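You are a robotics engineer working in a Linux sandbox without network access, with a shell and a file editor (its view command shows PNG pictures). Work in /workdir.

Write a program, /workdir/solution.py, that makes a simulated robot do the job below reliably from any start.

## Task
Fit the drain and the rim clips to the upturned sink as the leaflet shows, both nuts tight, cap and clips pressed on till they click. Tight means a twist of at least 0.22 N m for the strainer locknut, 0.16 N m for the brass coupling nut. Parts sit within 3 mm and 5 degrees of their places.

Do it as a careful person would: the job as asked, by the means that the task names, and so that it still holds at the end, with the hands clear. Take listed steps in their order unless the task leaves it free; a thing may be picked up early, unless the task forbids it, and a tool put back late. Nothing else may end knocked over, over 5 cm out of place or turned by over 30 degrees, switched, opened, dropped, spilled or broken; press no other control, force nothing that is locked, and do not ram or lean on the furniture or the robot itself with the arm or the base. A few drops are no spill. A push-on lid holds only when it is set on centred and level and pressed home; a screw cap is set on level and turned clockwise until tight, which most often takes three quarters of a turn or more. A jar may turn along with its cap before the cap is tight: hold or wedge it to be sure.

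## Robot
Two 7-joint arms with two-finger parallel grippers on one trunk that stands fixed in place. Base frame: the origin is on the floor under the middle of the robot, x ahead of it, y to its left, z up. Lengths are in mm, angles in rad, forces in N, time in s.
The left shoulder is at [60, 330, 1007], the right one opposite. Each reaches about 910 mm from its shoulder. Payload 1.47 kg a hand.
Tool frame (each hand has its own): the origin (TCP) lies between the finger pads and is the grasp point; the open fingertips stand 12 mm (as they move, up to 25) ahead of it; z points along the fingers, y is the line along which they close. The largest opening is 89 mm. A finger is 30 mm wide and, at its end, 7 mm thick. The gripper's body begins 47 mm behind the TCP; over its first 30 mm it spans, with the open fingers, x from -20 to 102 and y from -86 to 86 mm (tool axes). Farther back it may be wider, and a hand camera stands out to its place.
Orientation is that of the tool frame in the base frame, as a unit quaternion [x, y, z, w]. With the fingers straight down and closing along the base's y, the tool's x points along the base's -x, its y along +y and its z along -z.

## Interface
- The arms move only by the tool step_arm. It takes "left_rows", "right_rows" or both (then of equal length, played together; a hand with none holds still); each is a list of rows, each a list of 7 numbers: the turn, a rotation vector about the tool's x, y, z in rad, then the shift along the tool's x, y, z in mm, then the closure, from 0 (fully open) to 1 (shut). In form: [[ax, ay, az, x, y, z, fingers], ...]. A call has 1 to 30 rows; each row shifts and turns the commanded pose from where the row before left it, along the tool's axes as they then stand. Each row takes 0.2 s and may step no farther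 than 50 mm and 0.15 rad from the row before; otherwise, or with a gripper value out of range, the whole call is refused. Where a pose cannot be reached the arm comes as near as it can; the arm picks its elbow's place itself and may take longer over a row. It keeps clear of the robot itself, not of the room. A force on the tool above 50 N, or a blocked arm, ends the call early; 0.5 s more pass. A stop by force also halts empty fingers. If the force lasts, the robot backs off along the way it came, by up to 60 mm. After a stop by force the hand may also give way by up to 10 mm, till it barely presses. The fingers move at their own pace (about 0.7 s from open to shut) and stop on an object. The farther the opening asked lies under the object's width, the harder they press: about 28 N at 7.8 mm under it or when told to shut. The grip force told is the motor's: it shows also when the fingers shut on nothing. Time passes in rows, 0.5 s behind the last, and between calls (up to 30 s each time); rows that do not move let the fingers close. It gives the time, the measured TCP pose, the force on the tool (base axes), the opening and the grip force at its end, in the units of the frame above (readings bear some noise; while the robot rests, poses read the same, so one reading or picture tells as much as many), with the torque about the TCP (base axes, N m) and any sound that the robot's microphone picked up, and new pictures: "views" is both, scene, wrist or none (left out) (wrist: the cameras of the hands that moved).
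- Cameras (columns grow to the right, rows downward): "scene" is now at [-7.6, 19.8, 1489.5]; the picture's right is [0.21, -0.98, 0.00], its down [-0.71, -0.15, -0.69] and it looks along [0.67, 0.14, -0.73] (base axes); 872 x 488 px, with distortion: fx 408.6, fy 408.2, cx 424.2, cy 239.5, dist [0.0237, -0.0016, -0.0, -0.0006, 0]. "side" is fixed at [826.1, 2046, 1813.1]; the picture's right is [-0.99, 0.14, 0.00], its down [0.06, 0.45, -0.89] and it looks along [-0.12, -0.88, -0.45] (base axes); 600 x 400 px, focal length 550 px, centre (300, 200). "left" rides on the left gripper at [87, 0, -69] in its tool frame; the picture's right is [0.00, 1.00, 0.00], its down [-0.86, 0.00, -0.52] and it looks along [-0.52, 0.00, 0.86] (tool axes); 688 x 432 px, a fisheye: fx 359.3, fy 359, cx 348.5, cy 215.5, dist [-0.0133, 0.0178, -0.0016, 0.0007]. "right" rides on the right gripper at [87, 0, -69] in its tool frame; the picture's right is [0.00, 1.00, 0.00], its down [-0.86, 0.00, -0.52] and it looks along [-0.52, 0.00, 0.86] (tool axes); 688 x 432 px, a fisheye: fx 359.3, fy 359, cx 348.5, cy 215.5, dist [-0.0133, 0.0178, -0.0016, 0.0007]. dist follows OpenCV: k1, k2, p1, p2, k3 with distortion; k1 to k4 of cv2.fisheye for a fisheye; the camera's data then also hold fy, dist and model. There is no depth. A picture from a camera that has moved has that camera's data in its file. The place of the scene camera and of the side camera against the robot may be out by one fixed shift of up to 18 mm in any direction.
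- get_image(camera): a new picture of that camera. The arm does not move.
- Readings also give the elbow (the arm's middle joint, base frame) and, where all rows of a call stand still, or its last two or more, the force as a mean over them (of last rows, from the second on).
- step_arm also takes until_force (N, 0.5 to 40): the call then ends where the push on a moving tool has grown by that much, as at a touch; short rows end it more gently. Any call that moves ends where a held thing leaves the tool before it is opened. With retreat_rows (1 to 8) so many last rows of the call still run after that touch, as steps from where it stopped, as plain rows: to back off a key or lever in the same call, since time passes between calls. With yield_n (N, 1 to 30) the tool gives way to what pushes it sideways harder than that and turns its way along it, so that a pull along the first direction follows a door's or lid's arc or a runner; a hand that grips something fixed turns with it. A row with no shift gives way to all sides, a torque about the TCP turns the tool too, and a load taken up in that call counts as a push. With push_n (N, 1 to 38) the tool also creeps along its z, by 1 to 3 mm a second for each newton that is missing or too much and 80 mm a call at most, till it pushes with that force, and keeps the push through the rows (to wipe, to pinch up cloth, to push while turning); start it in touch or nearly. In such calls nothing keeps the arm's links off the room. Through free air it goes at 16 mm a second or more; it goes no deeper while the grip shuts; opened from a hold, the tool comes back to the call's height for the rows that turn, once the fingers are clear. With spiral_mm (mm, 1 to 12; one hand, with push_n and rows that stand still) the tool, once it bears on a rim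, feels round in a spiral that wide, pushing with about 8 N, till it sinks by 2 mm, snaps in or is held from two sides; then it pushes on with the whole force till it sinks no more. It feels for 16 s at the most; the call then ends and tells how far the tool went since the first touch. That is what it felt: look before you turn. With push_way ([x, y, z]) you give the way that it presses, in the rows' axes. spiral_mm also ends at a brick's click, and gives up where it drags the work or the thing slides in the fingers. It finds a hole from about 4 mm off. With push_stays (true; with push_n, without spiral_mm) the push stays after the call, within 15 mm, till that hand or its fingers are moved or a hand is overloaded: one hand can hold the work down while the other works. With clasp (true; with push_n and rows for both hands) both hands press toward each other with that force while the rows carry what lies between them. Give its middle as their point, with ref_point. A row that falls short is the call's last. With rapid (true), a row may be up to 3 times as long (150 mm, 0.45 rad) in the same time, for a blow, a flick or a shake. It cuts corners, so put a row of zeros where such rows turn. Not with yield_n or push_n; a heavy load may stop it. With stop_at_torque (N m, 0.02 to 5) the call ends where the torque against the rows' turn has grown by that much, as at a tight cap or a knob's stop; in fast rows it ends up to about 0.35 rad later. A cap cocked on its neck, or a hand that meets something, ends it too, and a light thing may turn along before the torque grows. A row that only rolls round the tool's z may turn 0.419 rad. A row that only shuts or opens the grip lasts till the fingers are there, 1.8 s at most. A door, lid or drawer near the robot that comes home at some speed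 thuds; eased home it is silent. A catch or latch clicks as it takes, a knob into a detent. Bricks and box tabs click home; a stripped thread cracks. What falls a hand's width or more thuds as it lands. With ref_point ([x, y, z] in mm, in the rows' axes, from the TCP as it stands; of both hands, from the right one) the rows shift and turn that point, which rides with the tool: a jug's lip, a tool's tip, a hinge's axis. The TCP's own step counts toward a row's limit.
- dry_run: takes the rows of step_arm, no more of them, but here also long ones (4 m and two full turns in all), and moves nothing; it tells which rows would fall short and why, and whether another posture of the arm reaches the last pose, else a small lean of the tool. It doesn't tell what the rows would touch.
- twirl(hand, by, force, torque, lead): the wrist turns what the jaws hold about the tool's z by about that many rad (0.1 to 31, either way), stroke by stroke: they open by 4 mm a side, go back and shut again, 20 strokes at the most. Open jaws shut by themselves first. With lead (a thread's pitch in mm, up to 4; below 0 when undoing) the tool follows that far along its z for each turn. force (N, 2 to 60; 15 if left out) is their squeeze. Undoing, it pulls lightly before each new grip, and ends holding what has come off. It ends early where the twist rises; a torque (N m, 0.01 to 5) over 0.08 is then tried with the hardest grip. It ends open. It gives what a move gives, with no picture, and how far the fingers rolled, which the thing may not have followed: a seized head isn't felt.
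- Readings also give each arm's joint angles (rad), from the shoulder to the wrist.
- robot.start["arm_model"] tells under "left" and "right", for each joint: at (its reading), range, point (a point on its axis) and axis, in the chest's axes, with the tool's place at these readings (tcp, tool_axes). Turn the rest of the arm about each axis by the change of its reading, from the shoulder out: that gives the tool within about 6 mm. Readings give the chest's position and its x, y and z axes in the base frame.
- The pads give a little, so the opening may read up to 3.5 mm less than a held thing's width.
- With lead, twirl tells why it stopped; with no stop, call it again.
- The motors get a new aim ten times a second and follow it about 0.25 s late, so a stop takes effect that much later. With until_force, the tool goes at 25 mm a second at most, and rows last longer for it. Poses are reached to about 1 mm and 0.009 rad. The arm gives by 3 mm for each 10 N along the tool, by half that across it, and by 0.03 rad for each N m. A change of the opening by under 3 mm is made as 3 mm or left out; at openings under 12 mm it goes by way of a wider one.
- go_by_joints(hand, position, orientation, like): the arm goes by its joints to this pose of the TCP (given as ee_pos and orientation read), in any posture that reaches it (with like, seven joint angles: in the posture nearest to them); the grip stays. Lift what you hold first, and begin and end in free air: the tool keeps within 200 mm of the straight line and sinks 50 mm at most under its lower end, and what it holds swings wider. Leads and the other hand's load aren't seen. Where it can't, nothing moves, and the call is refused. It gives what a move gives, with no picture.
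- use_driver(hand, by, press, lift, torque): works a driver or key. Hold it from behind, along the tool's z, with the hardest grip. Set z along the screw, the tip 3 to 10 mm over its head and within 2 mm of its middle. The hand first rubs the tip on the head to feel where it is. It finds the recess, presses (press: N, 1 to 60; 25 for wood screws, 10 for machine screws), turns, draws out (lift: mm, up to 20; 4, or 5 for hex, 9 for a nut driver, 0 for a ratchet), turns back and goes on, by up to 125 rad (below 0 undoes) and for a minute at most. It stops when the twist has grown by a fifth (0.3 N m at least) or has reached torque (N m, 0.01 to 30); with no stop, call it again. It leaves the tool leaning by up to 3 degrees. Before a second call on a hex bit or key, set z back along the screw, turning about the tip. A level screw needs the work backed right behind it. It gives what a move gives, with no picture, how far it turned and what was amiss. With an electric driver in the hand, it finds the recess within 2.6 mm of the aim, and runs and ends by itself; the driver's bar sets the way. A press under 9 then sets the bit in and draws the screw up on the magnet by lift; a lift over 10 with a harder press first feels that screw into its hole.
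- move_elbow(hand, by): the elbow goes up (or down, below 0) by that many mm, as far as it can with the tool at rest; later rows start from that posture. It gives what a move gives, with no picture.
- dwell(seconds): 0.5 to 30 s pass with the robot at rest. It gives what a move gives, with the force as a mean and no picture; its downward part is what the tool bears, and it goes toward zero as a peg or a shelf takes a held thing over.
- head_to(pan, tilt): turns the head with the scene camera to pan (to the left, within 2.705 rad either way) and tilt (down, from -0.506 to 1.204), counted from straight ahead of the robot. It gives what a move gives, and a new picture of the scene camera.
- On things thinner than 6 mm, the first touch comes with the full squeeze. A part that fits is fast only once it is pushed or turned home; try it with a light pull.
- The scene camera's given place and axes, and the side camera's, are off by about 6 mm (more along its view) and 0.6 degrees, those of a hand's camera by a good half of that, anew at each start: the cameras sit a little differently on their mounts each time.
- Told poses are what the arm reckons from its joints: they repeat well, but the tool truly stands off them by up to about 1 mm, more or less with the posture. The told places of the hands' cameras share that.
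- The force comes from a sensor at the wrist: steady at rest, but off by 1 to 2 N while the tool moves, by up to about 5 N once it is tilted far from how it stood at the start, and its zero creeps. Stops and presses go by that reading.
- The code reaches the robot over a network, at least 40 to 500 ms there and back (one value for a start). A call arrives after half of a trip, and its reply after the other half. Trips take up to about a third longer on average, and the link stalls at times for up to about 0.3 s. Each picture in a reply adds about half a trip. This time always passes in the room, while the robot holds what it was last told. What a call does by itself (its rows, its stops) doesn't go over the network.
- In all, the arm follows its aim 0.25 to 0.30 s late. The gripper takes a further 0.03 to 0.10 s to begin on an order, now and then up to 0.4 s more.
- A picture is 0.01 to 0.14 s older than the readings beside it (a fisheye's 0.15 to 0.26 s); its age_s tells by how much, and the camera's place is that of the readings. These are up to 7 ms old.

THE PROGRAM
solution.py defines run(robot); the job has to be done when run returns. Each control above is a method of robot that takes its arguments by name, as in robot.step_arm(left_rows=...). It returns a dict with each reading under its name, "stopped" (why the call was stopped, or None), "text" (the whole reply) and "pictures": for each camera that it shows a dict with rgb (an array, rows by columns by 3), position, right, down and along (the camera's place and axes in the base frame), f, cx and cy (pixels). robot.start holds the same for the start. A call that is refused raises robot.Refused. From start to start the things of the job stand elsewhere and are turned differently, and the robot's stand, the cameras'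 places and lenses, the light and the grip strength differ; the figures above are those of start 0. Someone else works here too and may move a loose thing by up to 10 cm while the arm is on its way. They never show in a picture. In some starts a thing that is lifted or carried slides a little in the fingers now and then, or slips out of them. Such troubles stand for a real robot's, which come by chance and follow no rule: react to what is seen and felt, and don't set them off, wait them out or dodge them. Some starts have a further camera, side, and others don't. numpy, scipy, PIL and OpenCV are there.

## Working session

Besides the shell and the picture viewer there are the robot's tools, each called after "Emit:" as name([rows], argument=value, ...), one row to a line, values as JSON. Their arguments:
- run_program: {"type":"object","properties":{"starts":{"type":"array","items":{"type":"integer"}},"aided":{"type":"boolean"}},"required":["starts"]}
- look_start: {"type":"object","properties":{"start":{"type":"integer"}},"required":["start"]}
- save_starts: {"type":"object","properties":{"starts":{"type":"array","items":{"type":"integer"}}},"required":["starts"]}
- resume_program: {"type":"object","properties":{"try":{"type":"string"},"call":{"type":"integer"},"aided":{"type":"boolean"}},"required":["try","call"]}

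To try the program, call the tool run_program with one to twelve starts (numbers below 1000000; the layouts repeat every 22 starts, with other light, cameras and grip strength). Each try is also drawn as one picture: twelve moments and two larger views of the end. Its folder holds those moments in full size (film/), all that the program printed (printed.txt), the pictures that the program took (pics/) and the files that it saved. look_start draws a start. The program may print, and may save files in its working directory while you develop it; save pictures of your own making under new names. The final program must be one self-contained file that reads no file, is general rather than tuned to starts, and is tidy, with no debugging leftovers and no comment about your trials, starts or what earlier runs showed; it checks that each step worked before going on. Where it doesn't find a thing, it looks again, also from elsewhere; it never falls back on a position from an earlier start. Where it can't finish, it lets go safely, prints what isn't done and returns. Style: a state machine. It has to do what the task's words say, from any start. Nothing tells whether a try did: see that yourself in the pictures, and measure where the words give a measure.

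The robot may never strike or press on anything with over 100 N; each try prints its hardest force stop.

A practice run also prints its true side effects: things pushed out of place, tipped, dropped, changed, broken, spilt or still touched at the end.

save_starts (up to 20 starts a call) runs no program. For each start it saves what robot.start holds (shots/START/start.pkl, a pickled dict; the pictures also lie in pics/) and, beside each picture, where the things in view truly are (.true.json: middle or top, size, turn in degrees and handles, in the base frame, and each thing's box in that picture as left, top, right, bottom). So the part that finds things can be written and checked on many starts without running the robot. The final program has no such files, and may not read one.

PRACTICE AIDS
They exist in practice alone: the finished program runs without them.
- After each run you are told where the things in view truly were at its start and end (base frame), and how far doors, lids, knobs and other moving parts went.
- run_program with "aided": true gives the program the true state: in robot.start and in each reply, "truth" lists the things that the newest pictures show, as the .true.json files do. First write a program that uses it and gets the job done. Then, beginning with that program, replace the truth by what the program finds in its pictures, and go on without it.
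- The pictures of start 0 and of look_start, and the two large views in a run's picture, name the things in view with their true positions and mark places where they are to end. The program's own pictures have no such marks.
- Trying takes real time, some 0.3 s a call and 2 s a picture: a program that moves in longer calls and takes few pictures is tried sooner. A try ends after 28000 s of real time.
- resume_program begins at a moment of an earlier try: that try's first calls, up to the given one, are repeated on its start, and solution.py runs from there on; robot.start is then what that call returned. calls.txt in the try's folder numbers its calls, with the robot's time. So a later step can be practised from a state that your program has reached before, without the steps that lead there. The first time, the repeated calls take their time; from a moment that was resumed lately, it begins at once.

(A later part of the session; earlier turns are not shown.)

```bash
cd /workdir; ls; ls dev src runs; wc src/*.py; cat src/s1.py
```

```text
__pycache__
dev
pics
runs
shots
solution.py
src
start0
tools_list.py
dev:
base.py
e1.py
e10.py
e11.py
e12.py
e13.py
e14.py
e15.py
e2.py
e3.py
e4.py
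e5.py
e6.py
e7.py
e8.py
e9.py
geo.py
hooks.py
kin.py
layouts.py
lib.py
m0.pkl
mk.sh
mont.py
mounts.pkl
pr.sh
show.py
smoke.py
trace.py

runs:
003_start0
004_start0
005_start0
006_start0
007_start0
007_start1
007_start7
008_start0
008_start1
008_start15
008_start7
009_start0
009_start1
009_start15
009_start2
009_start3
009_start4
009_start7
010_start0
010_start1
010_start13
010_start15
010_start18
010_start2
010_start21
010_start3
010_start4
010_start5
010_start7
010_start8
011_start8
012_start0
013_start0
013_start1
013_start13
013_start18
013_start3
013_start5
013_start7
013_start8
014_start5
015_start5
016_start0
017_start1
017_start13
017_start18
017_start2
017_start27
017_start35
017_start4
017_start40
017_start5
017_start7
017_start8
017_start9
018_start1
018_start13
018_start18
018_start2
018_start27
018_start35
018_start4
018_start40
018_start5
018_start7
018_start8
018_start9
019_start4
020_start44
020_start46
020_start47
020_start48
020_start49
020_start50
020_start52
020_start53
020_start54
020_start55
020_start56
020_start59
021_start0

src:
s1.py
s2.py
s3.py
s4.py
s5.py
  392  2272 16800 src/s1.py
  230  1449 12077 src/s2.py
  208  1379 10822 src/s3.py
  418  2421 19544 src/s4.py
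  603  3009 26710 src/s5.py
 1851 10530 85953 total
"""Fits the drain and the rim clips to an upturned sink, in the leaflet's order.

Parts are found by fitting their outlines to the pictures of the hand cameras.
A state machine (class Job) fetches each one, sets it on, fastens and checks it.
Lengths are in mm, forces in N, angles in rad unless a name or a note says degrees.
"""
from dataclasses import dataclass, field
from functools import lru_cache
from itertools import product

import cv2
import numpy as np
from numpy.lib.stride_tricks import sliding_window_view
from scipy.ndimage import gaussian_filter1d, maximum_filter1d
from scipy.spatial.transform import Rotation

X, Y, Z = np.eye(3)
DEG = np.pi / 180


# ---------------------------------------------------------------- poses

def turn(vector):
    """The rotation matrix of a rotation vector."""
    return cv2.Rodrigues(np.asarray(vector, float))[0]


def turn_of(matrix):
    return Rotation.from_matrix(matrix[:3, :3]).as_rotvec()


def pose(place=(0, 0, 0), axes=None):
    result = np.eye(4)
    result[:3, 3] = place
    if axes is not None:
        result[:3, :3] = axes
    return result


def inverse(at):
    return pose(-at[:3, :3].T @ at[:3, 3], at[:3, :3].T)


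def apply(at, points):
    return np.asarray(points, float) @ at[:3, :3].T + at[:3, 3]


def shifted(at, by):
    return pose(at[:3, 3] + by, at[:3, :3])


def turned(at, vector, pivot):
    spin = turn(vector)
    return pose(pivot + spin @ (at[:3, 3] - pivot), spin @ at[:3, :3])


def length(vector):
    return float(np.linalg.norm(vector))


def unit(vectors):
    return vectors / (np.linalg.norm(vectors, axis=-1, keepdims=True) + 1e-9)


def wrap(angle):
    return (angle + np.pi) % (2 * np.pi) - np.pi


def is_near(at, other):
    change = inverse(at) @ other
    return length(change[:3, 3]) < 12 and length(turn_of(change)) < 25 * DEG


def slant(at):
    """The angle between a pose's z and the vertical."""
    return float(np.arccos(np.clip(at[2, 2], -1, 1)))


def tool_axes(heading, tilt, lean=0.0):
    """Fingers down and the camera toward heading; tilt raises the fingers that way."""
    return turn(heading * Z) @ turn(lean * X) @ turn(-tilt * Y) @ np.diag([1.0, -1.0, -1.0])


def tool_angles(at):
    """The heading, tilt and lean that tool_axes takes."""
    heading, lean = np.arctan2(at[0, 1], -at[1, 1]), np.arcsin(np.clip(-at[2, 1], -1, 1))
    fingers = (turn(heading * Z) @ turn(lean * X)).T @ at[:3, 2]
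    return np.array([heading, np.arctan2(fingers[0], -fingers[2]), lean])


# ---------------------------------------------------------------- solids

GRAZE = 0.15    # a line of sight that cuts a solid by less than this still passes


def spaced(low, high, step):
    return np.linspace(low, high, int(np.ceil((high - low) / step)) + 1)


def span(eye, rays, low, high):
    """Where rays enter and leave a slab, as shares of their length."""
    rays = np.where(np.abs(rays) < 1e-9, 1e-9, rays)
    first, second = (low + GRAZE - eye) / rays, (high - GRAZE - eye) / rays
    return np.minimum(first, second), np.maximum(first, second)


class Box:
    def __init__(self, low, high, rounded=0.0):
        self.low, self.high = np.minimum(low, high) * 1.0, np.maximum(low, high) * 1.0
        self.rounded = rounded

    def distance(self, points):
        out = np.maximum(self.low - points, points - self.high) + self.rounded
        return (np.linalg.norm(np.maximum(out, 0), axis=-1)
                + np.minimum(out.max(-1), 0) - self.rounded)

    def hides(self, eye, points):
        enter, leave = span(eye, points - eye, self.low, self.high)
        return np.maximum(enter.max(-1), 0) < np.minimum(leave.min(-1), 1)

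    def roof(self, points):
        inside = ((points[..., :2] >= self.low[:2]) & (points[..., :2] <= self.high[:2])).all(-1)
        return np.where(inside, self.high[2], -BOARD_THICK)

    def skin(self, step):
        axes = [spaced(low, high, step) for low, high in zip(self.low, self.high)]
        grid = np.stack(np.meshgrid(*axes), -1).reshape(-1, 3)
        return grid[((grid == self.low) | (grid == self.high)).any(1)]

    def edges(self, step):
        corners = [np.array(c) for c in product(*zip(self.low, self.high))]
        return [line(a, b, step) for a, b in product(corners, corners)
                if (a != b).sum() == 1 and (a <= b).all()]


class Tube:
    """A ring or, with no bore, a cylinder about z."""

    def __init__(self, bore, radius, foot, top):
        self.bore, self.radius, self.foot, self.top = bore, radius, foot, top

    def distance(self, points):
        r = np.hypot(points[..., 0], points[..., 1])
        across = np.maximum(r - self.radius, self.bore - r) if self.bore else r - self.radius
        along = np.maximum(self.foot - points[..., 2], points[..., 2] - self.top)
        return (np.hypot(np.maximum(across, 0), np.maximum(along, 0))
                + np.minimum(np.maximum(across, along), 0))

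    def hides(self, eye, points):
        rays = points - eye
        enter, leave = span(eye[2], rays[:, 2], self.foot, self.top)
        enter, leave, flat = np.maximum(enter, 0), np.minimum(leave, 1), rays[:, :2]
        nearest = np.clip(-(flat @ eye[:2]) / ((flat ** 2).sum(1) + 1e-9), enter, leave)
        r = np.linalg.norm(eye[:2] + np.stack([nearest, enter, leave])[..., None] * flat, axis=-1)
        return (enter < leave) & (r[0] < self.radius - GRAZE) & (r.max(0) > self.bore + GRAZE)

    def roof(self, points):
        return np.where(np.hypot(points[..., 0], points[..., 1]) <= self.radius, self.top, -BOARD_THICK)

    def skin(self, step):
        return np.concatenate([circle(self.radius, z, step)[:, :3]
                               for z in spaced(self.foot, self.top, step)])

    def flanks(self, eye, step):
        """The two lines along which the side is seen edge on."""
        half = np.arccos(min(1.0, self.radius / (length(eye[:2]) + 1e-9)))
        angles = np.arctan2(eye[1], eye[0]) + np.array([-half, half]) if half else []
        feet = [self.radius * np.array([np.cos(a), np.sin(a), 0]) for a in angles]
        return [line(f + self.foot * Z, f + self.top * Z, step) for f in feet]


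def line(start, end, step):
    """Outline points are rows of a place and a tangent."""
    start, way = np.asarray(start, float), np.subtract(end, start)
    count = max(1, round(length(way) / step))
    shares = (np.arange(count)[:, None] + 0.5) / count
    return np.hstack([start + shares * way, np.tile(unit(way), (count, 1))])


def circle(radius, z, step):
    count = 4 * max(2, round(np.pi * radius / step / 2))
    angle = np.arange(count) * 2 * np.pi / count
    cos, sin, zero = np.cos(angle), np.sin(angle), 0 * angle
    return np.stack([radius * cos, radius * sin, zero + z, -sin, cos, zero], 1)


class Shape:
    """Solids, the edges that show in a picture, and points of a known colour."""

    def __init__(self, solids, edges=(), flanked=(), colours=None):
        self.solids, self.edges, self.flanked = list(solids), list(edges), list(flanked)
        self.colours = colours or {}

    def distance(self, points):
        return np.min([solid.distance(points) for solid in self.solids], axis=0)

    def hides(self, eye, points):
        return np.any([solid.hides(eye, points) for solid in self.solids], axis=0)

    def outline(self, eye):
        flanks = [side for tube in self.flanked for side in tube.flanks(eye, 2.5)]
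        return np.concatenate(self.edges + flanks)


# ---------------------------------------------------------------- the gripper

WIDEST = 88.8
CAMERA_PLACE = np.array([86.6, 0.0, -69.4])
CAMERA_AXES = np.array([[0, 1, 0], [-0.8566, 0, -0.516], [-0.516, 0, 0.8566]]).T
PAD_HALF, PAD_THICK, PAD_LONG = 15.0, 7.7, 26.0


def tip_of(gap):
    """How far the fingertips stand ahead of the TCP at an opening."""
    return float(np.sqrt(55 ** 2 - (gap / 2 - 8.3) ** 2) - 29.8)


def finger_boxes(gap):
    tip, inner = tip_of(gap), gap / 2
    return [Box([-PAD_HALF, side * inner, tip - back], [PAD_HALF, side * (inner + thick), tip - front])
            for side in (1, -1) for thick, front, back in ((PAD_THICK, 0, 18), (14, 18, 40))]


def link_boxes(gap):
    return [Box([-16, side * min(gap / 2, 20), -47], [16, side * (gap / 2 + 33), tip_of(gap) - 40])
            for side in (1, -1)]


@lru_cache(maxsize=None)
def gripper_points(gap):
    """Points on the fingers and their links, and on the body and the wrist, in the tool frame."""
    half = gap / 2 + 41
    fingers = [box.skin(5) for box in finger_boxes(gap)] + [box.skin(10) for box in link_boxes(gap)]
    body = [Box([-20, -half, -77], [40, half, -47]).skin(20), Box([40, -35, -95], [102, 35, -47]).skin(20),
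            Tube(0, 52, -260, -77).skin(30)]
    return np.concatenate(fingers), np.concatenate(body)


def finger_outline(gap):
    """The edges of the fingertips that stand out against the room."""
    tip, half, edges = tip_of(gap) - 1.1, 14.77, []
    for side in (1, -1):
        inner, outer = side * (gap / 2 + 0.29), side * (gap / 2 + 7.91)
        for start, end, step in (([-half, inner, tip - 28], [-half, inner, tip - 4], 2),
                                 ([4 - half, inner, tip], [half - 4, inner, tip], 2),
                                 ([half, inner + 2 * side, tip], [half, outer - side, tip], 1),
                                 ([half, outer, tip - 2], [half, outer, tip - 10], 1.4)):
            edges.append(line(start, end, step) * [1, 1, 1, side, side, side])
    return np.concatenate(edges)


# ---------------------------------------------------------------- the kit

# Heights are counted from the board's top, places from the middle of the sink.
BOARD_TOP, BOARD_THICK, BOARD_HALF = 752.0, 12.0, (165.0, 430.0)
FLANGE_HALF, FLANGE_TOP, BASIN_TOP = 147.0, 3.0, 100.0
THREAD_TOP, SEAT, DRAIN_TOP = 123.0, 142.0, 145.0
THREAD, NECK = 50.6, 46.0    # the drain's widths, below and above
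MOUTH = [(15.9, SEAT + 0.6), (21, DRAIN_TOP), (23, DRAIN_TOP)]    # radius and height of its rims
TABS = [np.array([x, y, FLANGE_TOP]) for y in (-135.0, 135.0) for x in (60.0, -60.0)]


def tab_box(place):
    return Box(place - [16, 1.5, 0], place + [16, 1.5, 12])


def bench_shape():
    """The bench, the board, its rails for the rings and its brackets for the sink."""
    solids = [Box([-190, -800, -60], [500, 640, -BOARD_THICK]),
              Box([-BOARD_HALF[0], -BOARD_HALF[1], -60], [*BOARD_HALF, 0])]
    for (x, y, half), side in product(((-120, 215, 33), (-120, 307, 33), (-25, 215, 33),
                                       (-25, 307, 25)), (12, -12)):
        solids.append(Box([x - half, y + side - 3, -20], [x + half, y + side + 3, 8]))
    for corner in product((1, -1), (1, -1), (1,)):
        solids += [Box(np.multiply(corner, low), np.multiply(corner, [160, 160, 10]))
                   for low in ([150, 118, -20], [118, 150, -20])]
    return Shape(solids)


def sink_shape():
    half, top = FLANGE_HALF, FLANGE_TOP
    drain = [Tube(16, THREAD / 2, BASIN_TOP - 20, THREAD_TOP), Tube(15.9, NECK / 2, THREAD_TOP - 5, SEAT),
             Tube(21, NECK / 2, SEAT - 5, DRAIN_TOP)]
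    solids = [Box([-half, -half, -20], [half, half, top]),
              Box([-110, -110, -40], [110, 110, BASIN_TOP], 14)] + drain + [tab_box(t) for t in TABS]
    corners = [np.array([x, y, top]) for x, y in ((half, half), (-half, half),
                                                  (-half, -half), (half, -half))]
    rim = [line(a + 0.1 * (b - a), b + 0.1 * (a - b), 4)
           for a, b in zip(corners, corners[1:] + corners[:1])]
    mouth = [circle(radius, z, 2) for radius, z in MOUTH]
    return Shape(solids, rim + mouth, colours={"dim": circle(10, SEAT + 1, 3)[:, :3]})


BENCH, SINK = bench_shape(), sink_shape()
GRID = np.stack(np.meshgrid(np.arange(-200, 201), np.arange(-450, 451), indexing="ij"), -1)
ROOF = BOARD_TOP + np.max([solid.roof(GRID) for solid in BENCH.solids + SINK.solids], axis=0)
GROUND = np.dstack([cv2.erode(ROOF, np.ones((5, 5))), cv2.dilate(ROOF, np.ones((3, 3)))])
LEAFLET = Shape([Box([235, -260, -20], [400, 260, 260])])


def round_shape(tubes, circles, colours, flanked=None):
    """colours names, for each colour, circles that lie in faces of that colour."""
    patches = {name: np.concatenate([circle(r, z, 7)[:, :3] for r, z in rings])
               for name, rings in colours.items()}
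    return Shape(tubes, [circle(r, z, 2.5) for r, z in circles],
                 tubes if flanked is None else flanked, patches)


def ring_shape(bore, radius, height, colour):
    middle = (bore + radius) / 2
    faces = [(middle, 0), (middle, height), (bore, height / 2), (radius, height / 2)]
    return round_shape([Tube(bore, radius, 0, height)], product((bore, radius), (0, height)),
                       {colour: faces})


def clip_shape():
    body = Box([-13.9, -6.5, 0], [13.9, 6.5, 25.8])
    shank, head = Tube(0, 2.5, 25.8, 39), Tube(0, 3.7, 39, 42)
    faces = body.skin(5)
    faces = faces[((faces == body.low) | (faces == body.high)).sum(1) == 1]
    screw = np.concatenate([circle(2.5, z, 2)[:, :3] for z in (30, 34, head.top)])
    corners = [turn(60 * k * DEG * Z) @ (4.3 * X) for k in range(7)]
    hexagon = [line(a + z * Z, b + z * Z, 1.5)
               for a, b in zip(corners, corners[1:]) for z in (head.foot, head.top)]
    return Shape([body, shank, head], body.edges(2.5) + hexagon, [shank],
                 {"slate": faces, "steel": screw})


@dataclass(eq=False)
class Kind:
    """A kind of part: what it looks like, how it may lie, and where it belongs."""
    name: str
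    shape: Shape
    hand: str                # the hand on whose side it is laid out
    home: float              # the height of its foot once it is fitted
    entry: float             # the height of its foot where it meets what it goes onto
    deep: float              # the height of its foot below which it has surely gone on
    stand_off: float         # from how far back the camera sees past it to that place
    rests: tuple = (0,)      # how far it may be tipped over when it lies loose, in degrees
    is_round: bool = True
    skin: np.ndarray = field(init=False)

    def __post_init__(self):
        self.skin = np.concatenate([solid.skin(3.5) for solid in self.shape.solids])
        self.height = self.skin[:, 2].max()
        self.radius = np.hypot(self.skin[:, 0], self.skin[:, 1]).max()
        self.middle = Z * self.height / 2
        self.reach = max(self.radius, self.height / 2)

    def spun_like(self, at, other):
        """Of the poses that look the same as one, that which is nearest to another."""
        spins = [at @ pose(axes=turn(spin * DEG * Z)) for spin in range(0, 360, 2 if self.is_round else 180)]
        return max(spins, key=lambda spun: np.trace(spun[:3, :3].T @ other[:3, :3]))


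GASKET = Kind("rubber gasket", ring_shape(26, 30, 4, "black"), "left", 100, 145, 147, 60)
FIBRE = Kind("fibre ring", ring_shape(26, 30, 2, "red"), "left", 104, 145, 120, 60)
LOCKNUT = Kind("locknut", ring_shape(25.9, 29.5, 13.5, "steel"), "left", 106, 145, 120, 60)
WASHER = Kind("flanged washer", round_shape(
    [Tube(14.4, 20.6, 0, 3), Tube(14.4, 16.6, 0, 12)],
    [(14.4, 0), (20.6, 0), (20.6, 3), (14.4, 12), (16.6, 12)],
    {"steel": [(17.5, 0), (18.6, 3), (15.5, 12), (16.6, 7)]}), "left", 142, 145, 143.3, 55, (0, 180))
TAILPIECE = Kind("tailpiece", round_shape(
    [Tube(17, 18.9, 0, 75), Tube(17, 20.5, 0, 2)],
    [(17, 0), (20.5, 0), (17, 75), (18.9, 75)],
    {"steel": [(18, 75), (18.7, 0)], "dim": [(5, 72), (11, 72), (11, 3)]}),
    "right", 146, 154, 151.5, 95, (0, 90, 180))
BRASS_NUT = Kind("coupling nut", round_shape(
    [Tube(23.8, 27.3, 0, 17), Tube(19.3, 27.3, 15, 17)],
    [(23.8, 0), (27.3, 0), (19.3, 17), (27.3, 17)],
    {"brass": [(21.5, 17), (25, 17), (25.3, 0), (27.3, 8)]}), "right", 134, 221, 148, 65, (0, 90, 180))
CAP = Kind("cap", round_shape(
    [Tube(19.5, 22.3, 0, 17), Tube(0, 22.3, 13, 17)],
    [(19.5, 0), (22.3, 0), (22.3, 17)],
    {"orange": [(6, 17), (13, 17), (19, 17), (21, 0), (22.3, 8), (10, 13)]}),
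    "right", 208, 221, 213, 65, (0, 90, 180))
CLIP = Kind("rim clip", clip_shape(), "", FLANGE_TOP, 15, 10, 42, is_round=False)
DRAIN_PARTS = [GASKET, FIBRE, LOCKNUT, WASHER, TAILPIECE, BRASS_NUT, CAP]


def landmark(kind, place):
    """The edges, in the sink's frame, of what a part goes onto at a place."""
    if kind is CLIP:
        rim = np.array([0, np.sign(place[1]) * FLANGE_HALF, FLANGE_TOP])
        return Shape([], tab_box(place).edges(2) + [line(rim - 112 * X, rim + 112 * X, 4)])
    if kind is TAILPIECE:
        rims = [(14.4, kind.entry), (16.6, kind.entry), (23, DRAIN_TOP)]
    elif kind.entry > DRAIN_TOP:
        rims = [(17, kind.entry), (18.9, kind.entry)]
    else:
        rims = MOUTH
    return Shape([], [circle(radius, z, 1.5) for radius, z in rims])
```

```bash
cd /workdir; cat src/s4.py
```

```text
# ---------------------------------------------------------------- the arms

class Trouble(Exception):
    """A step did not go as planned."""


class Dropped(Trouble):
    """The held part has left the fingers."""


class Arm:
    """One arm: where it was told to be (aim), where it is (at), and what it holds."""

    def __init__(self, robot, hand):
        self.robot, self.hand = robot, hand
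        self.side = 1 if hand == "left" else -1
        self.shoulder = np.add(robot.start["chest position"], [60, 330 * self.side, 0])
        self.closure, self.mount, self.clicks, self.parked = 0.0, None, 0, False
        self.held = None    # the part in the fingers, with its pose in the tool frame
        self.width = 0.0    # and its width between the pads
        self.read(robot.start, restart=True)

    def read(self, reply, restart=False):
        def reading(name):
            return np.array(reply[f"{self.hand}_{name}"], float)
        self.reply, self.stopped = reply, reply.get("stopped")
        self.at = pose(reading("ee_pos"), Rotation.from_quat(reading("orientation")).as_matrix())
        self.force, self.joints = reading("contact_force"), reading("joint angles")
        self.gap = float(reading("finger_gap"))
        self.clicks += any(sound in row for row in reply["text"].splitlines()
                           if row.startswith("heard") for sound in ("snap", "click"))
        if restart or self.stopped or "commanded pose is now" in reply["text"]:
            self.aim = self.at
        if self.held and (self.gap < self.width - 5 or "left the tool" in (self.stopped or "")):
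            self.held = None
            raise Dropped("it slipped out of the fingers")

    def follow(self, path, about=(0, 0, 0), **options):
        """Steps through tool poses, one a row. Tells whether it got to the end."""
        self.parked = False
        for first in range(0, len(path), 30):
            rows = []
            for goal in path[first:first + 30]:
                step = inverse(self.aim) @ goal
                rows.append([*turn_of(step).tolist(), *(apply(step, about) - about).tolist(), self.closure])
                self.aim = goal
            if any(about):
                options["ref_point"] = [float(value) for value in about]
            self.read(self.robot.step_arm(**{self.hand + "_rows": rows}, **options))
            if self.stopped:
                return False
        return True

    def move(self, goal, pace=20, **options):
        """Goes straight to a pose, by pace mm a row."""
        way, spin = goal[:3, 3] - self.aim[:3, 3], turn_of(goal @ inverse(self.aim))
        count = int(max(length(way) / pace, length(spin) / 0.13)) + 1
        return self.follow([pose(self.aim[:3, 3] + way * share, turn(spin * share) @ self.aim[:3, :3])
                            for share in np.arange(1, count + 1) / count], **options)

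    def shift(self, way, pace=20, **options):
        return self.move(shifted(self.aim, way), pace, **options)

    def was_overloaded(self):
        """Whether the last call was stopped by a force or a blocked arm."""
        return bool(self.stopped) and "left the tool" not in self.stopped

    def is_there(self):
        """Whether the tool stands where it was sent. If not, rows go on from where it stands."""
        miss = inverse(self.aim) @ self.at
        if length(miss[:3, 3]) < 3 and length(turn_of(miss)) < 3 * DEG:
            return True
        self.aim = self.at
        return False

    def withdraw(self, goal):
        """Comes away from a touch or a push, to a pose in free air."""
        for _ in range(4):
            if self.move(self.within_reach(goal), 12) and self.is_there():
                return
        raise Trouble("the hand does not come free")

    def bring(self, point, place):
        """Corrects the aim until a point of the tool frame stands at a place."""
        for _ in range(2):
            miss = place - apply(self.at, point)
            if length(miss) > 8:
                raise Trouble("the arm fell short")
            if length(miss[:2]) < 0.35 and abs(miss[2]) < 0.8:
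                break
            self.shift(miss)

    def wait(self, rows=1, **options):
        return self.follow([self.aim] * rows, **options)

    def open_to(self, gap):
        self.closure = float(np.clip(1 - gap / WIDEST, 0, 1))

    def let_go(self, gap):
        self.held = None
        self.open_to(gap)
        self.wait()

    def look(self):
        self.wait(views="wrist")
        picture = self.reply["pictures"][self.hand]
        if self.mount is None:
            self.mount = find_mount(View(picture, self.at, self.gap, np.zeros(6)))
        return View(picture, self.at, self.gap, self.mount)

    def press(self, force, depth):
        """Pushes straight down, steering against the arm's sideways give, and eases off again.

        Ends at the force, at the depth, or at a click. Returns the way that the aim took.
        """
        start, idle, clicks, went = self.at, self.force, self.clicks, -Z
        for _ in range(20):
            push = self.force - idle
            if push[2] > force - 1.5 or start[2, 3] - self.at[2, 3] > depth or self.clicks > clicks:
                break
            steer = 0.8 * (start - self.at)[:2, 3] + 0.3 * push[:2]
            way = np.append(np.clip(steer, -3, 3), -np.clip(force - push[2], 2, 4.5))
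            went = went + way
            level = turn(0.7 * turn_of(start @ inverse(self.at)))
            self.move(pose(self.aim[:3, 3] + way, level @ self.aim[:3, :3]))
            if self.was_overloaded():
                break
        self.move(shifted(start, min(self.at[2, 3] - start[2, 3], 0) * Z), 12)
        return went

    def push(self, force, way):
        """Lets the tool creep along a way until it pushes with a force."""
        self.wait(8, push_n=force, push_way=(unit(way) @ self.aim[:3, :3]).tolist())
        self.aim = self.at

    def feel(self, goal, force=4):
        """Goes gently toward a pose, as far as the first touch. Returns what is left of the way."""
        self.move(goal, 5, until_force=force)
        return length((goal - self.at)[:3, 3]) if self.stopped else 0.0

    def shut(self, width):
        """Grips something of a known width."""
        self.open_to(width - 10)
        self.wait()
        if abs(self.gap - width) > 4.5:
            raise Trouble("the fingers did not get hold of it")

    def wrist(self, tool):
        return tool[:3, 3] - 247 * tool[:3, 2] - self.shoulder

    def slack(self, tool):
        """How much farther out the arm could reach."""
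        wrist = self.wrist(tool)
        along = wrist @ tool[:3, 2]
        return 648.9 - np.hypot(np.sqrt(wrist @ wrist - along ** 2) - 76, along)

    def within_reach(self, tool, spare=3):
        """A pose, drawn back toward the shoulder as far as the arm needs."""
        for _ in range(3):
            tool = shifted(tool, unit(self.wrist(tool) * [1, 1, 0]) * min(self.slack(tool) - spare, 0))
        return tool

    def bearing(self, place):
        return np.arctan2(*(place - self.shoulder)[1::-1])

    def twist(self, tool):
        """The tool's heading, counted from the one that leaves the wrist untwisted."""
        return wrap(tool_angles(tool)[0] - self.bearing(tool[:3, 3]))

    def is_wound_up(self):
        return abs(self.joints[2]) > 2.0 or abs(self.joints[4]) > 1.9

    def swing_to(self, goal):
        """Goes to a pose in free air by the joints, ending in an easy posture."""
        like = [-self.side * float(self.bearing(goal[:3, 3])), 0.3, 0, 1.6, 0, 0.7, 0]
        try:
            self.read(self.robot.go_by_joints(
                hand=self.hand, position=goal[:3, 3].tolist(), like=like,
                orientation=Rotation.from_matrix(goal[:3, :3]).as_quat().tolist()))
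            self.aim = goal
        except self.robot.Refused:
            self.move(goal, 40)


def outlook(target, heading, tilt, distance):
    """The tool pose that shows a target just clear of the fingertips."""
    axes = tool_axes(heading, tilt)
    sight = axes @ [-np.sin(24 * DEG), 0, np.cos(24 * DEG)]
    return pose(target - distance * sight - axes @ CAMERA_PLACE, axes)


# ---------------------------------------------------------------- planning

class Relief:
    """Height maps of what the gripper has to keep off, all of which stands on the bench."""
    CORNER = np.array([-330, -800])
    CELLS = (700, 1600)

    def __init__(self, scene, without=None):
        self.back = inverse(scene.board)
        fixed, loose = np.full((2, *self.CELLS), BOARD_TOP - BOARD_THICK, np.float32)
        for shape, at in [(BENCH, scene.board), (LEAFLET, scene.board)] + scene.assembly():
            for solid in shape.solids:
                self.draw(fixed, apply(at, solid.skin(9)))
        for part in scene.loose:
            if part is not without:
                self.draw(loose, apply(part.at, part.kind.skin))
        self.close = np.maximum(self.widened(fixed, 1), self.widened(loose, 3))
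        if without:
            self.draw(loose, apply(without.at, without.kind.skin))
        self.wide = self.widened(np.maximum(fixed, loose), 10) + 4

    def cells(self, points):
        cells = np.round(apply(self.back, points)[:, :2] - self.CORNER).astype(np.int32)
        return np.clip(cells, 0, np.subtract(self.CELLS, 1)).astype(np.int32)

    def draw(self, heights, points):
        mask = np.zeros(self.CELLS, np.uint8)
        cv2.fillConvexPoly(mask, cv2.convexHull(self.cells(points)[:, ::-1].copy()), 1)
        np.maximum(heights, points[:, 2].max(), out=heights, where=mask > 0)

    @staticmethod
    def widened(heights, by):
        return cv2.dilate(heights, cv2.getStructuringElement(cv2.MORPH_ELLIPSE, (2 * by + 1,) * 2))

    def sunk(self, heights, points):
        return float((heights[tuple(self.cells(points).T)] - points[:, 2]).max())

    def lift(self, tool, *gaps):
        """How far the gripper, at these openings, has to be raised to touch nothing."""
        return max(self.sunk(heights, apply(tool, points)) for gap in gaps
                   for heights, points in zip((self.close, self.wide), gripper_points(round(gap))))

    def route(self, arm, goal):
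        """Tool poses that lead from the arm's aim, over everything, to a goal."""
        points = [*gripper_points(round(arm.gap)), *gripper_points(round(WIDEST * (1 - arm.closure)))]
        points = np.concatenate(points + ([apply(arm.held.at, arm.held.kind.skin)] if arm.held else []))
        ends = np.array([[*at[:3, 3], arm.bearing(at[:3, 3]) + arm.twist(at), *tool_angles(at)[1:]]
                         for at in (arm.aim, goal)])
        scale = np.array([1, 1, 1, 200, 200, 200]) / (26 if arm.held else 40)
        stations = np.linspace(*ends, int(length((ends[1] - ends[0]) * scale) * 4) + 3)

        def tool(station):
            return pose(station[:3], tool_axes(*station[3:]))
        for _ in range(2):
            safe = np.array([s[2] + self.sunk(self.wide, apply(tool(s), points)) + 6 for s in stations])
            safe = maximum_filter1d(safe, 5)
            safe = np.minimum(np.maximum.accumulate(safe), np.maximum.accumulate(safe[::-1])[::-1])
            stations[:, 2] = np.maximum(stations[:, 2], safe)
            stations[:, :3] = [arm.within_reach(tool(s))[:3, 3] for s in stations]
        stations = np.vstack([ends[0], stations, ends[1]])
        steps = np.diff(stations, axis=0) * scale * [1, 1, 1.4, 1, 1, 1]
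        rows = np.maximum(np.linalg.norm(steps[:, :3], axis=1),
                          np.abs(np.diff(stations[:, 3:], axis=0)).sum(1) / 0.14)
        rows = np.append(0, np.cumsum(rows + 1e-6))
        marks = np.linspace(0, rows[-1], int(rows[-1]) + 2)[1:]
        return [tool(s) for s in np.transpose([np.interp(marks, rows, column) for column in stations.T])]


@dataclass
class Grip:
    """A way to hold a part: the tool's pose in the part's frame."""
    tool: np.ndarray
    width: float
    cost: float = 0.0
    spare: float = 0.0    # how much higher it may be taken where the ground is in the way


def grip(spin, tilt, back, height, width, aside=0.0, **options):
    place = turn(spin * DEG * Z) @ [-back, aside, height]
    return Grip(pose(place, tool_axes(spin * DEG, tilt * DEG)), width, **options)


def fitting_grips(kind):
    """The grips in which a part can be put in its place."""
    if kind is CLIP:
        return [grip(spin, 60, 23.1, 29, 28, spare=2) for spin in (90, 270)]
    ways = {
        GASKET: [dict(tilt=0, back=0, height=25.6, width=8.5, aside=s * 25.7, spare=1.5) for s in (1, -1)],
        FIBRE: [dict(tilt=0, back=0, height=tip_of(60) - 2.5, width=60, spare=3.2)],
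        LOCKNUT: [dict(tilt=0, back=0, height=tip_of(59) + 2, width=59, spare=5)],
        WASHER: [dict(tilt=6, back=2.6, height=tip_of(33) + 5.6, width=33, spare=2)],
        TAILPIECE: [dict(tilt=60, back=11.3, height=59.5, width=38, spare=6),
                    dict(tilt=45, back=9, height=66, width=38, spare=6, cost=2)],
        BRASS_NUT: [dict(tilt=60, back=11.3, height=25.5, width=54.5, spare=3)],
        CAP: [dict(tilt=60, back=10, height=26, width=44.6, spare=3),
              dict(tilt=45, back=3, height=28.6, width=44.6, spare=3, cost=2)]}
    return [grip(spin, **way) for way in ways[kind] for spin in range(0, 360, 15)]


def carrying_grips(kind):
    """All grips that will do to move a part or to turn it over."""
    spans = [(turn(90 * DEG * X), kind.middle, kind.height)]
    if kind is CLIP:
        spans += [(np.eye(3), 13 * Z, 14), (turn(90 * DEG * Z), 13 * Z, 28)]
    else:
        spans += [(turn(spin * DEG * Z), kind.middle, 2 * kind.radius) for spin in range(0, 180, 30)]
    grips = []
    for (axes, centre, width), flip, swing, aside in product(spans, (0, 180), range(0, 360, 15), (-9, 0, 9)):
        axes = axes @ turn(swing * DEG * Y) @ turn(flip * DEG * Z)
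        reach = max(tip_of(width) - max(6, min(kind.height, kind.radius) / 2), 5)
        grips.append(Grip(pose(centre - axes @ [aside, 0, reach], axes), width, abs(aside) / 20, 4))
    return grips


def strain(arm, tool, rise=25):
    """How awkward a tool pose is for an arm: infinite if it, or one that much higher, is out of reach."""
    slack, twist = min(arm.slack(tool), arm.slack(shifted(tool, rise * Z))), abs(arm.twist(tool))
    if slack < 5 or twist > 165 * DEG:
        return np.inf
    return (twist / 1.5) ** 2 + (max(25 - slack, 0) / 12) ** 2


def approach_to(tool):
    """From where the fingers close in on a pose, with the place in the camera's sight."""
    return shifted(tool, 30 * Z - 30 * tool[:3, 2])


@dataclass
class Hold:
    """A grip on a part at some pose: as it was wished for, and as the room allows it."""
    wish: Grip
    grip: Grip
    opening: float
    cost: float


def hold(arm, relief, grip, at, exact=False):
    """How a grip can be had on a part at a pose, or None. Unless exact, it may be taken higher."""
    tool, best = at @ grip.tool, None
    _, tilt, lean = tool_angles(tool)
    if abs(lean) > 35 * DEG or not -50 * DEG < tilt < 80 * DEG:
        return None
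    cost = grip.cost + strain(arm, tool) + 3 * abs(lean)
    for play in (16, 10) if np.isfinite(cost) else ():
        opening = min(grip.width + (play if grip.width > 10 else 0.75 * play), WIDEST)
        rise = max(relief.lift(tool, opening, grip.width) + 0.2, 0)
        taken = shifted(tool, (0 if exact else rise) * Z)
        way = (approach_to(taken) - taken)[:3, 3]
        if rise <= (1.0 if exact else grip.spare) and all(
                relief.lift(shifted(taken, share * way), opening) < 0 for share in (0.2, 0.5, 1)):
            tight = max(relief.lift(shifted(taken, side * 3 * tool[:3, 1]), opening) for side in (1, -1)) > 2
            found = Hold(grip, Grip(inverse(at) @ taken, grip.width), opening,
                         cost + rise / 3 + (16 - play) / 6 + 1.5 * tight)
            best = found if best is None or found.cost < best.cost else best
    return best


def best_hold(arm, relief, grips, at):
    holds = [hold(arm, relief, grip, at) for grip in grips]
    return min(filter(None, holds), key=lambda found: found.cost, default=None)


def best_seat(arm, relief, kind, tool, place):
    """How a part is best turned to go onto its place, with the tool at a pose in its frame, or None.

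    A clip may lean along its tab where the arm is too short otherwise.
    """
    spins, leans = (range(0, 360, 5), [0]) if kind.is_round else ((0, 180), range(0, 19, 3))
    best, least = None, np.inf
    for spin, lean in product(spins, leans):
        seat = turned(place @ pose(axes=turn(spin * DEG * Z)), -lean * DEG * place[:3, 1], place[:3, 3])
        seat = shifted(seat, (place[2, 3] - apply(seat, kind.skin)[:, 2].min()) * Z)
        cost = strain(arm, seat @ tool, kind.entry - kind.home + 8) + 0.4 * lean
        if cost < least and (kind.is_round or relief.lift(shifted(seat @ tool, Z), 28, 40) < 1.5):
            best, least = seat, cost
    return best


def best_press(arm, relief, top, gap):
    """The tool pose that sets the lower edge of the fingertips on a point, or None."""
    tools = [pose(top, tool_axes(heading * DEG, tilt * DEG)) @ pose([PAD_HALF - 0.2, 0, -tip_of(gap)])
             for heading in range(-180, 180, 10) for tilt in (30, 40, 50, 60)]
    tools.sort(key=lambda tool: strain(arm, tool) + abs(tool_angles(tool)[1] - 40 * DEG))
    return next((tool for tool in tools if np.isfinite(strain(arm, tool))
                 and relief.lift(shifted(tool, 3 * Z), gap) < 0), None)


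def free_places(scene, relief, kind, near):
    """Clear, level places on the board, those near a place first."""
    places = apply(scene.board, [(x, y, 0) for x in range(-105, 60, 20) for y in range(-390, 391, 20)])
    rings = np.concatenate([circle(share * kind.reach, 0, 6)[:, :3] for share in (0.5, 1)])
    free = [p for p in places if relief.sunk(relief.wide, p + rings) < 4.5]
    free.sort(key=lambda place: length(place - near))
    return [p.middle for p in distinct([Part(kind, pose(p), -i) for i, p in enumerate(free)], 45)]


def plan_shift(scene, relief, part, carriers, fitter):
    """How to put a part where, and so, that the fitter can get a fitting grip on it.

    Returns the arm that does it, its hold and the part's new pose; or None.
    """
    kind, grips = part.kind, fitting_grips(part.kind)
    ease = apply(scene.board, [-70, 270 * fitter.side, 0])
    options = []
    for place, axes in product(free_places(scene, relief, kind, ease)[:10], ways_to_lie(kind)):
        at = scene.settled(kind, place, axes)
        then = best_hold(fitter, relief, grips, at)
        if then:
            options.append((then.cost + slant(at) * kind.is_round, at))
    options.sort(key=lambda option: option[0])
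    for arm in carriers:
        holds = [hold(arm, relief, grip, part.at) for grip in carrying_grips(kind)]
        best, least = None, np.inf
        for first in sorted(filter(None, holds), key=lambda found: found.cost)[:40]:
            for cost, at in options:
                if first.cost + cost >= least:
                    break
                for spin in range(0, 360, 30) if kind.is_round else (0,):
                    spun = at @ pose(axes=turn(spin * DEG * Z))
                    last = hold(arm, relief, first.grip, spun, exact=True)
                    if last and first.cost + cost + last.cost < least:
                        best, least = (arm, first, spun), first.cost + cost + last.cost
        if best:
            return best
    return None
```

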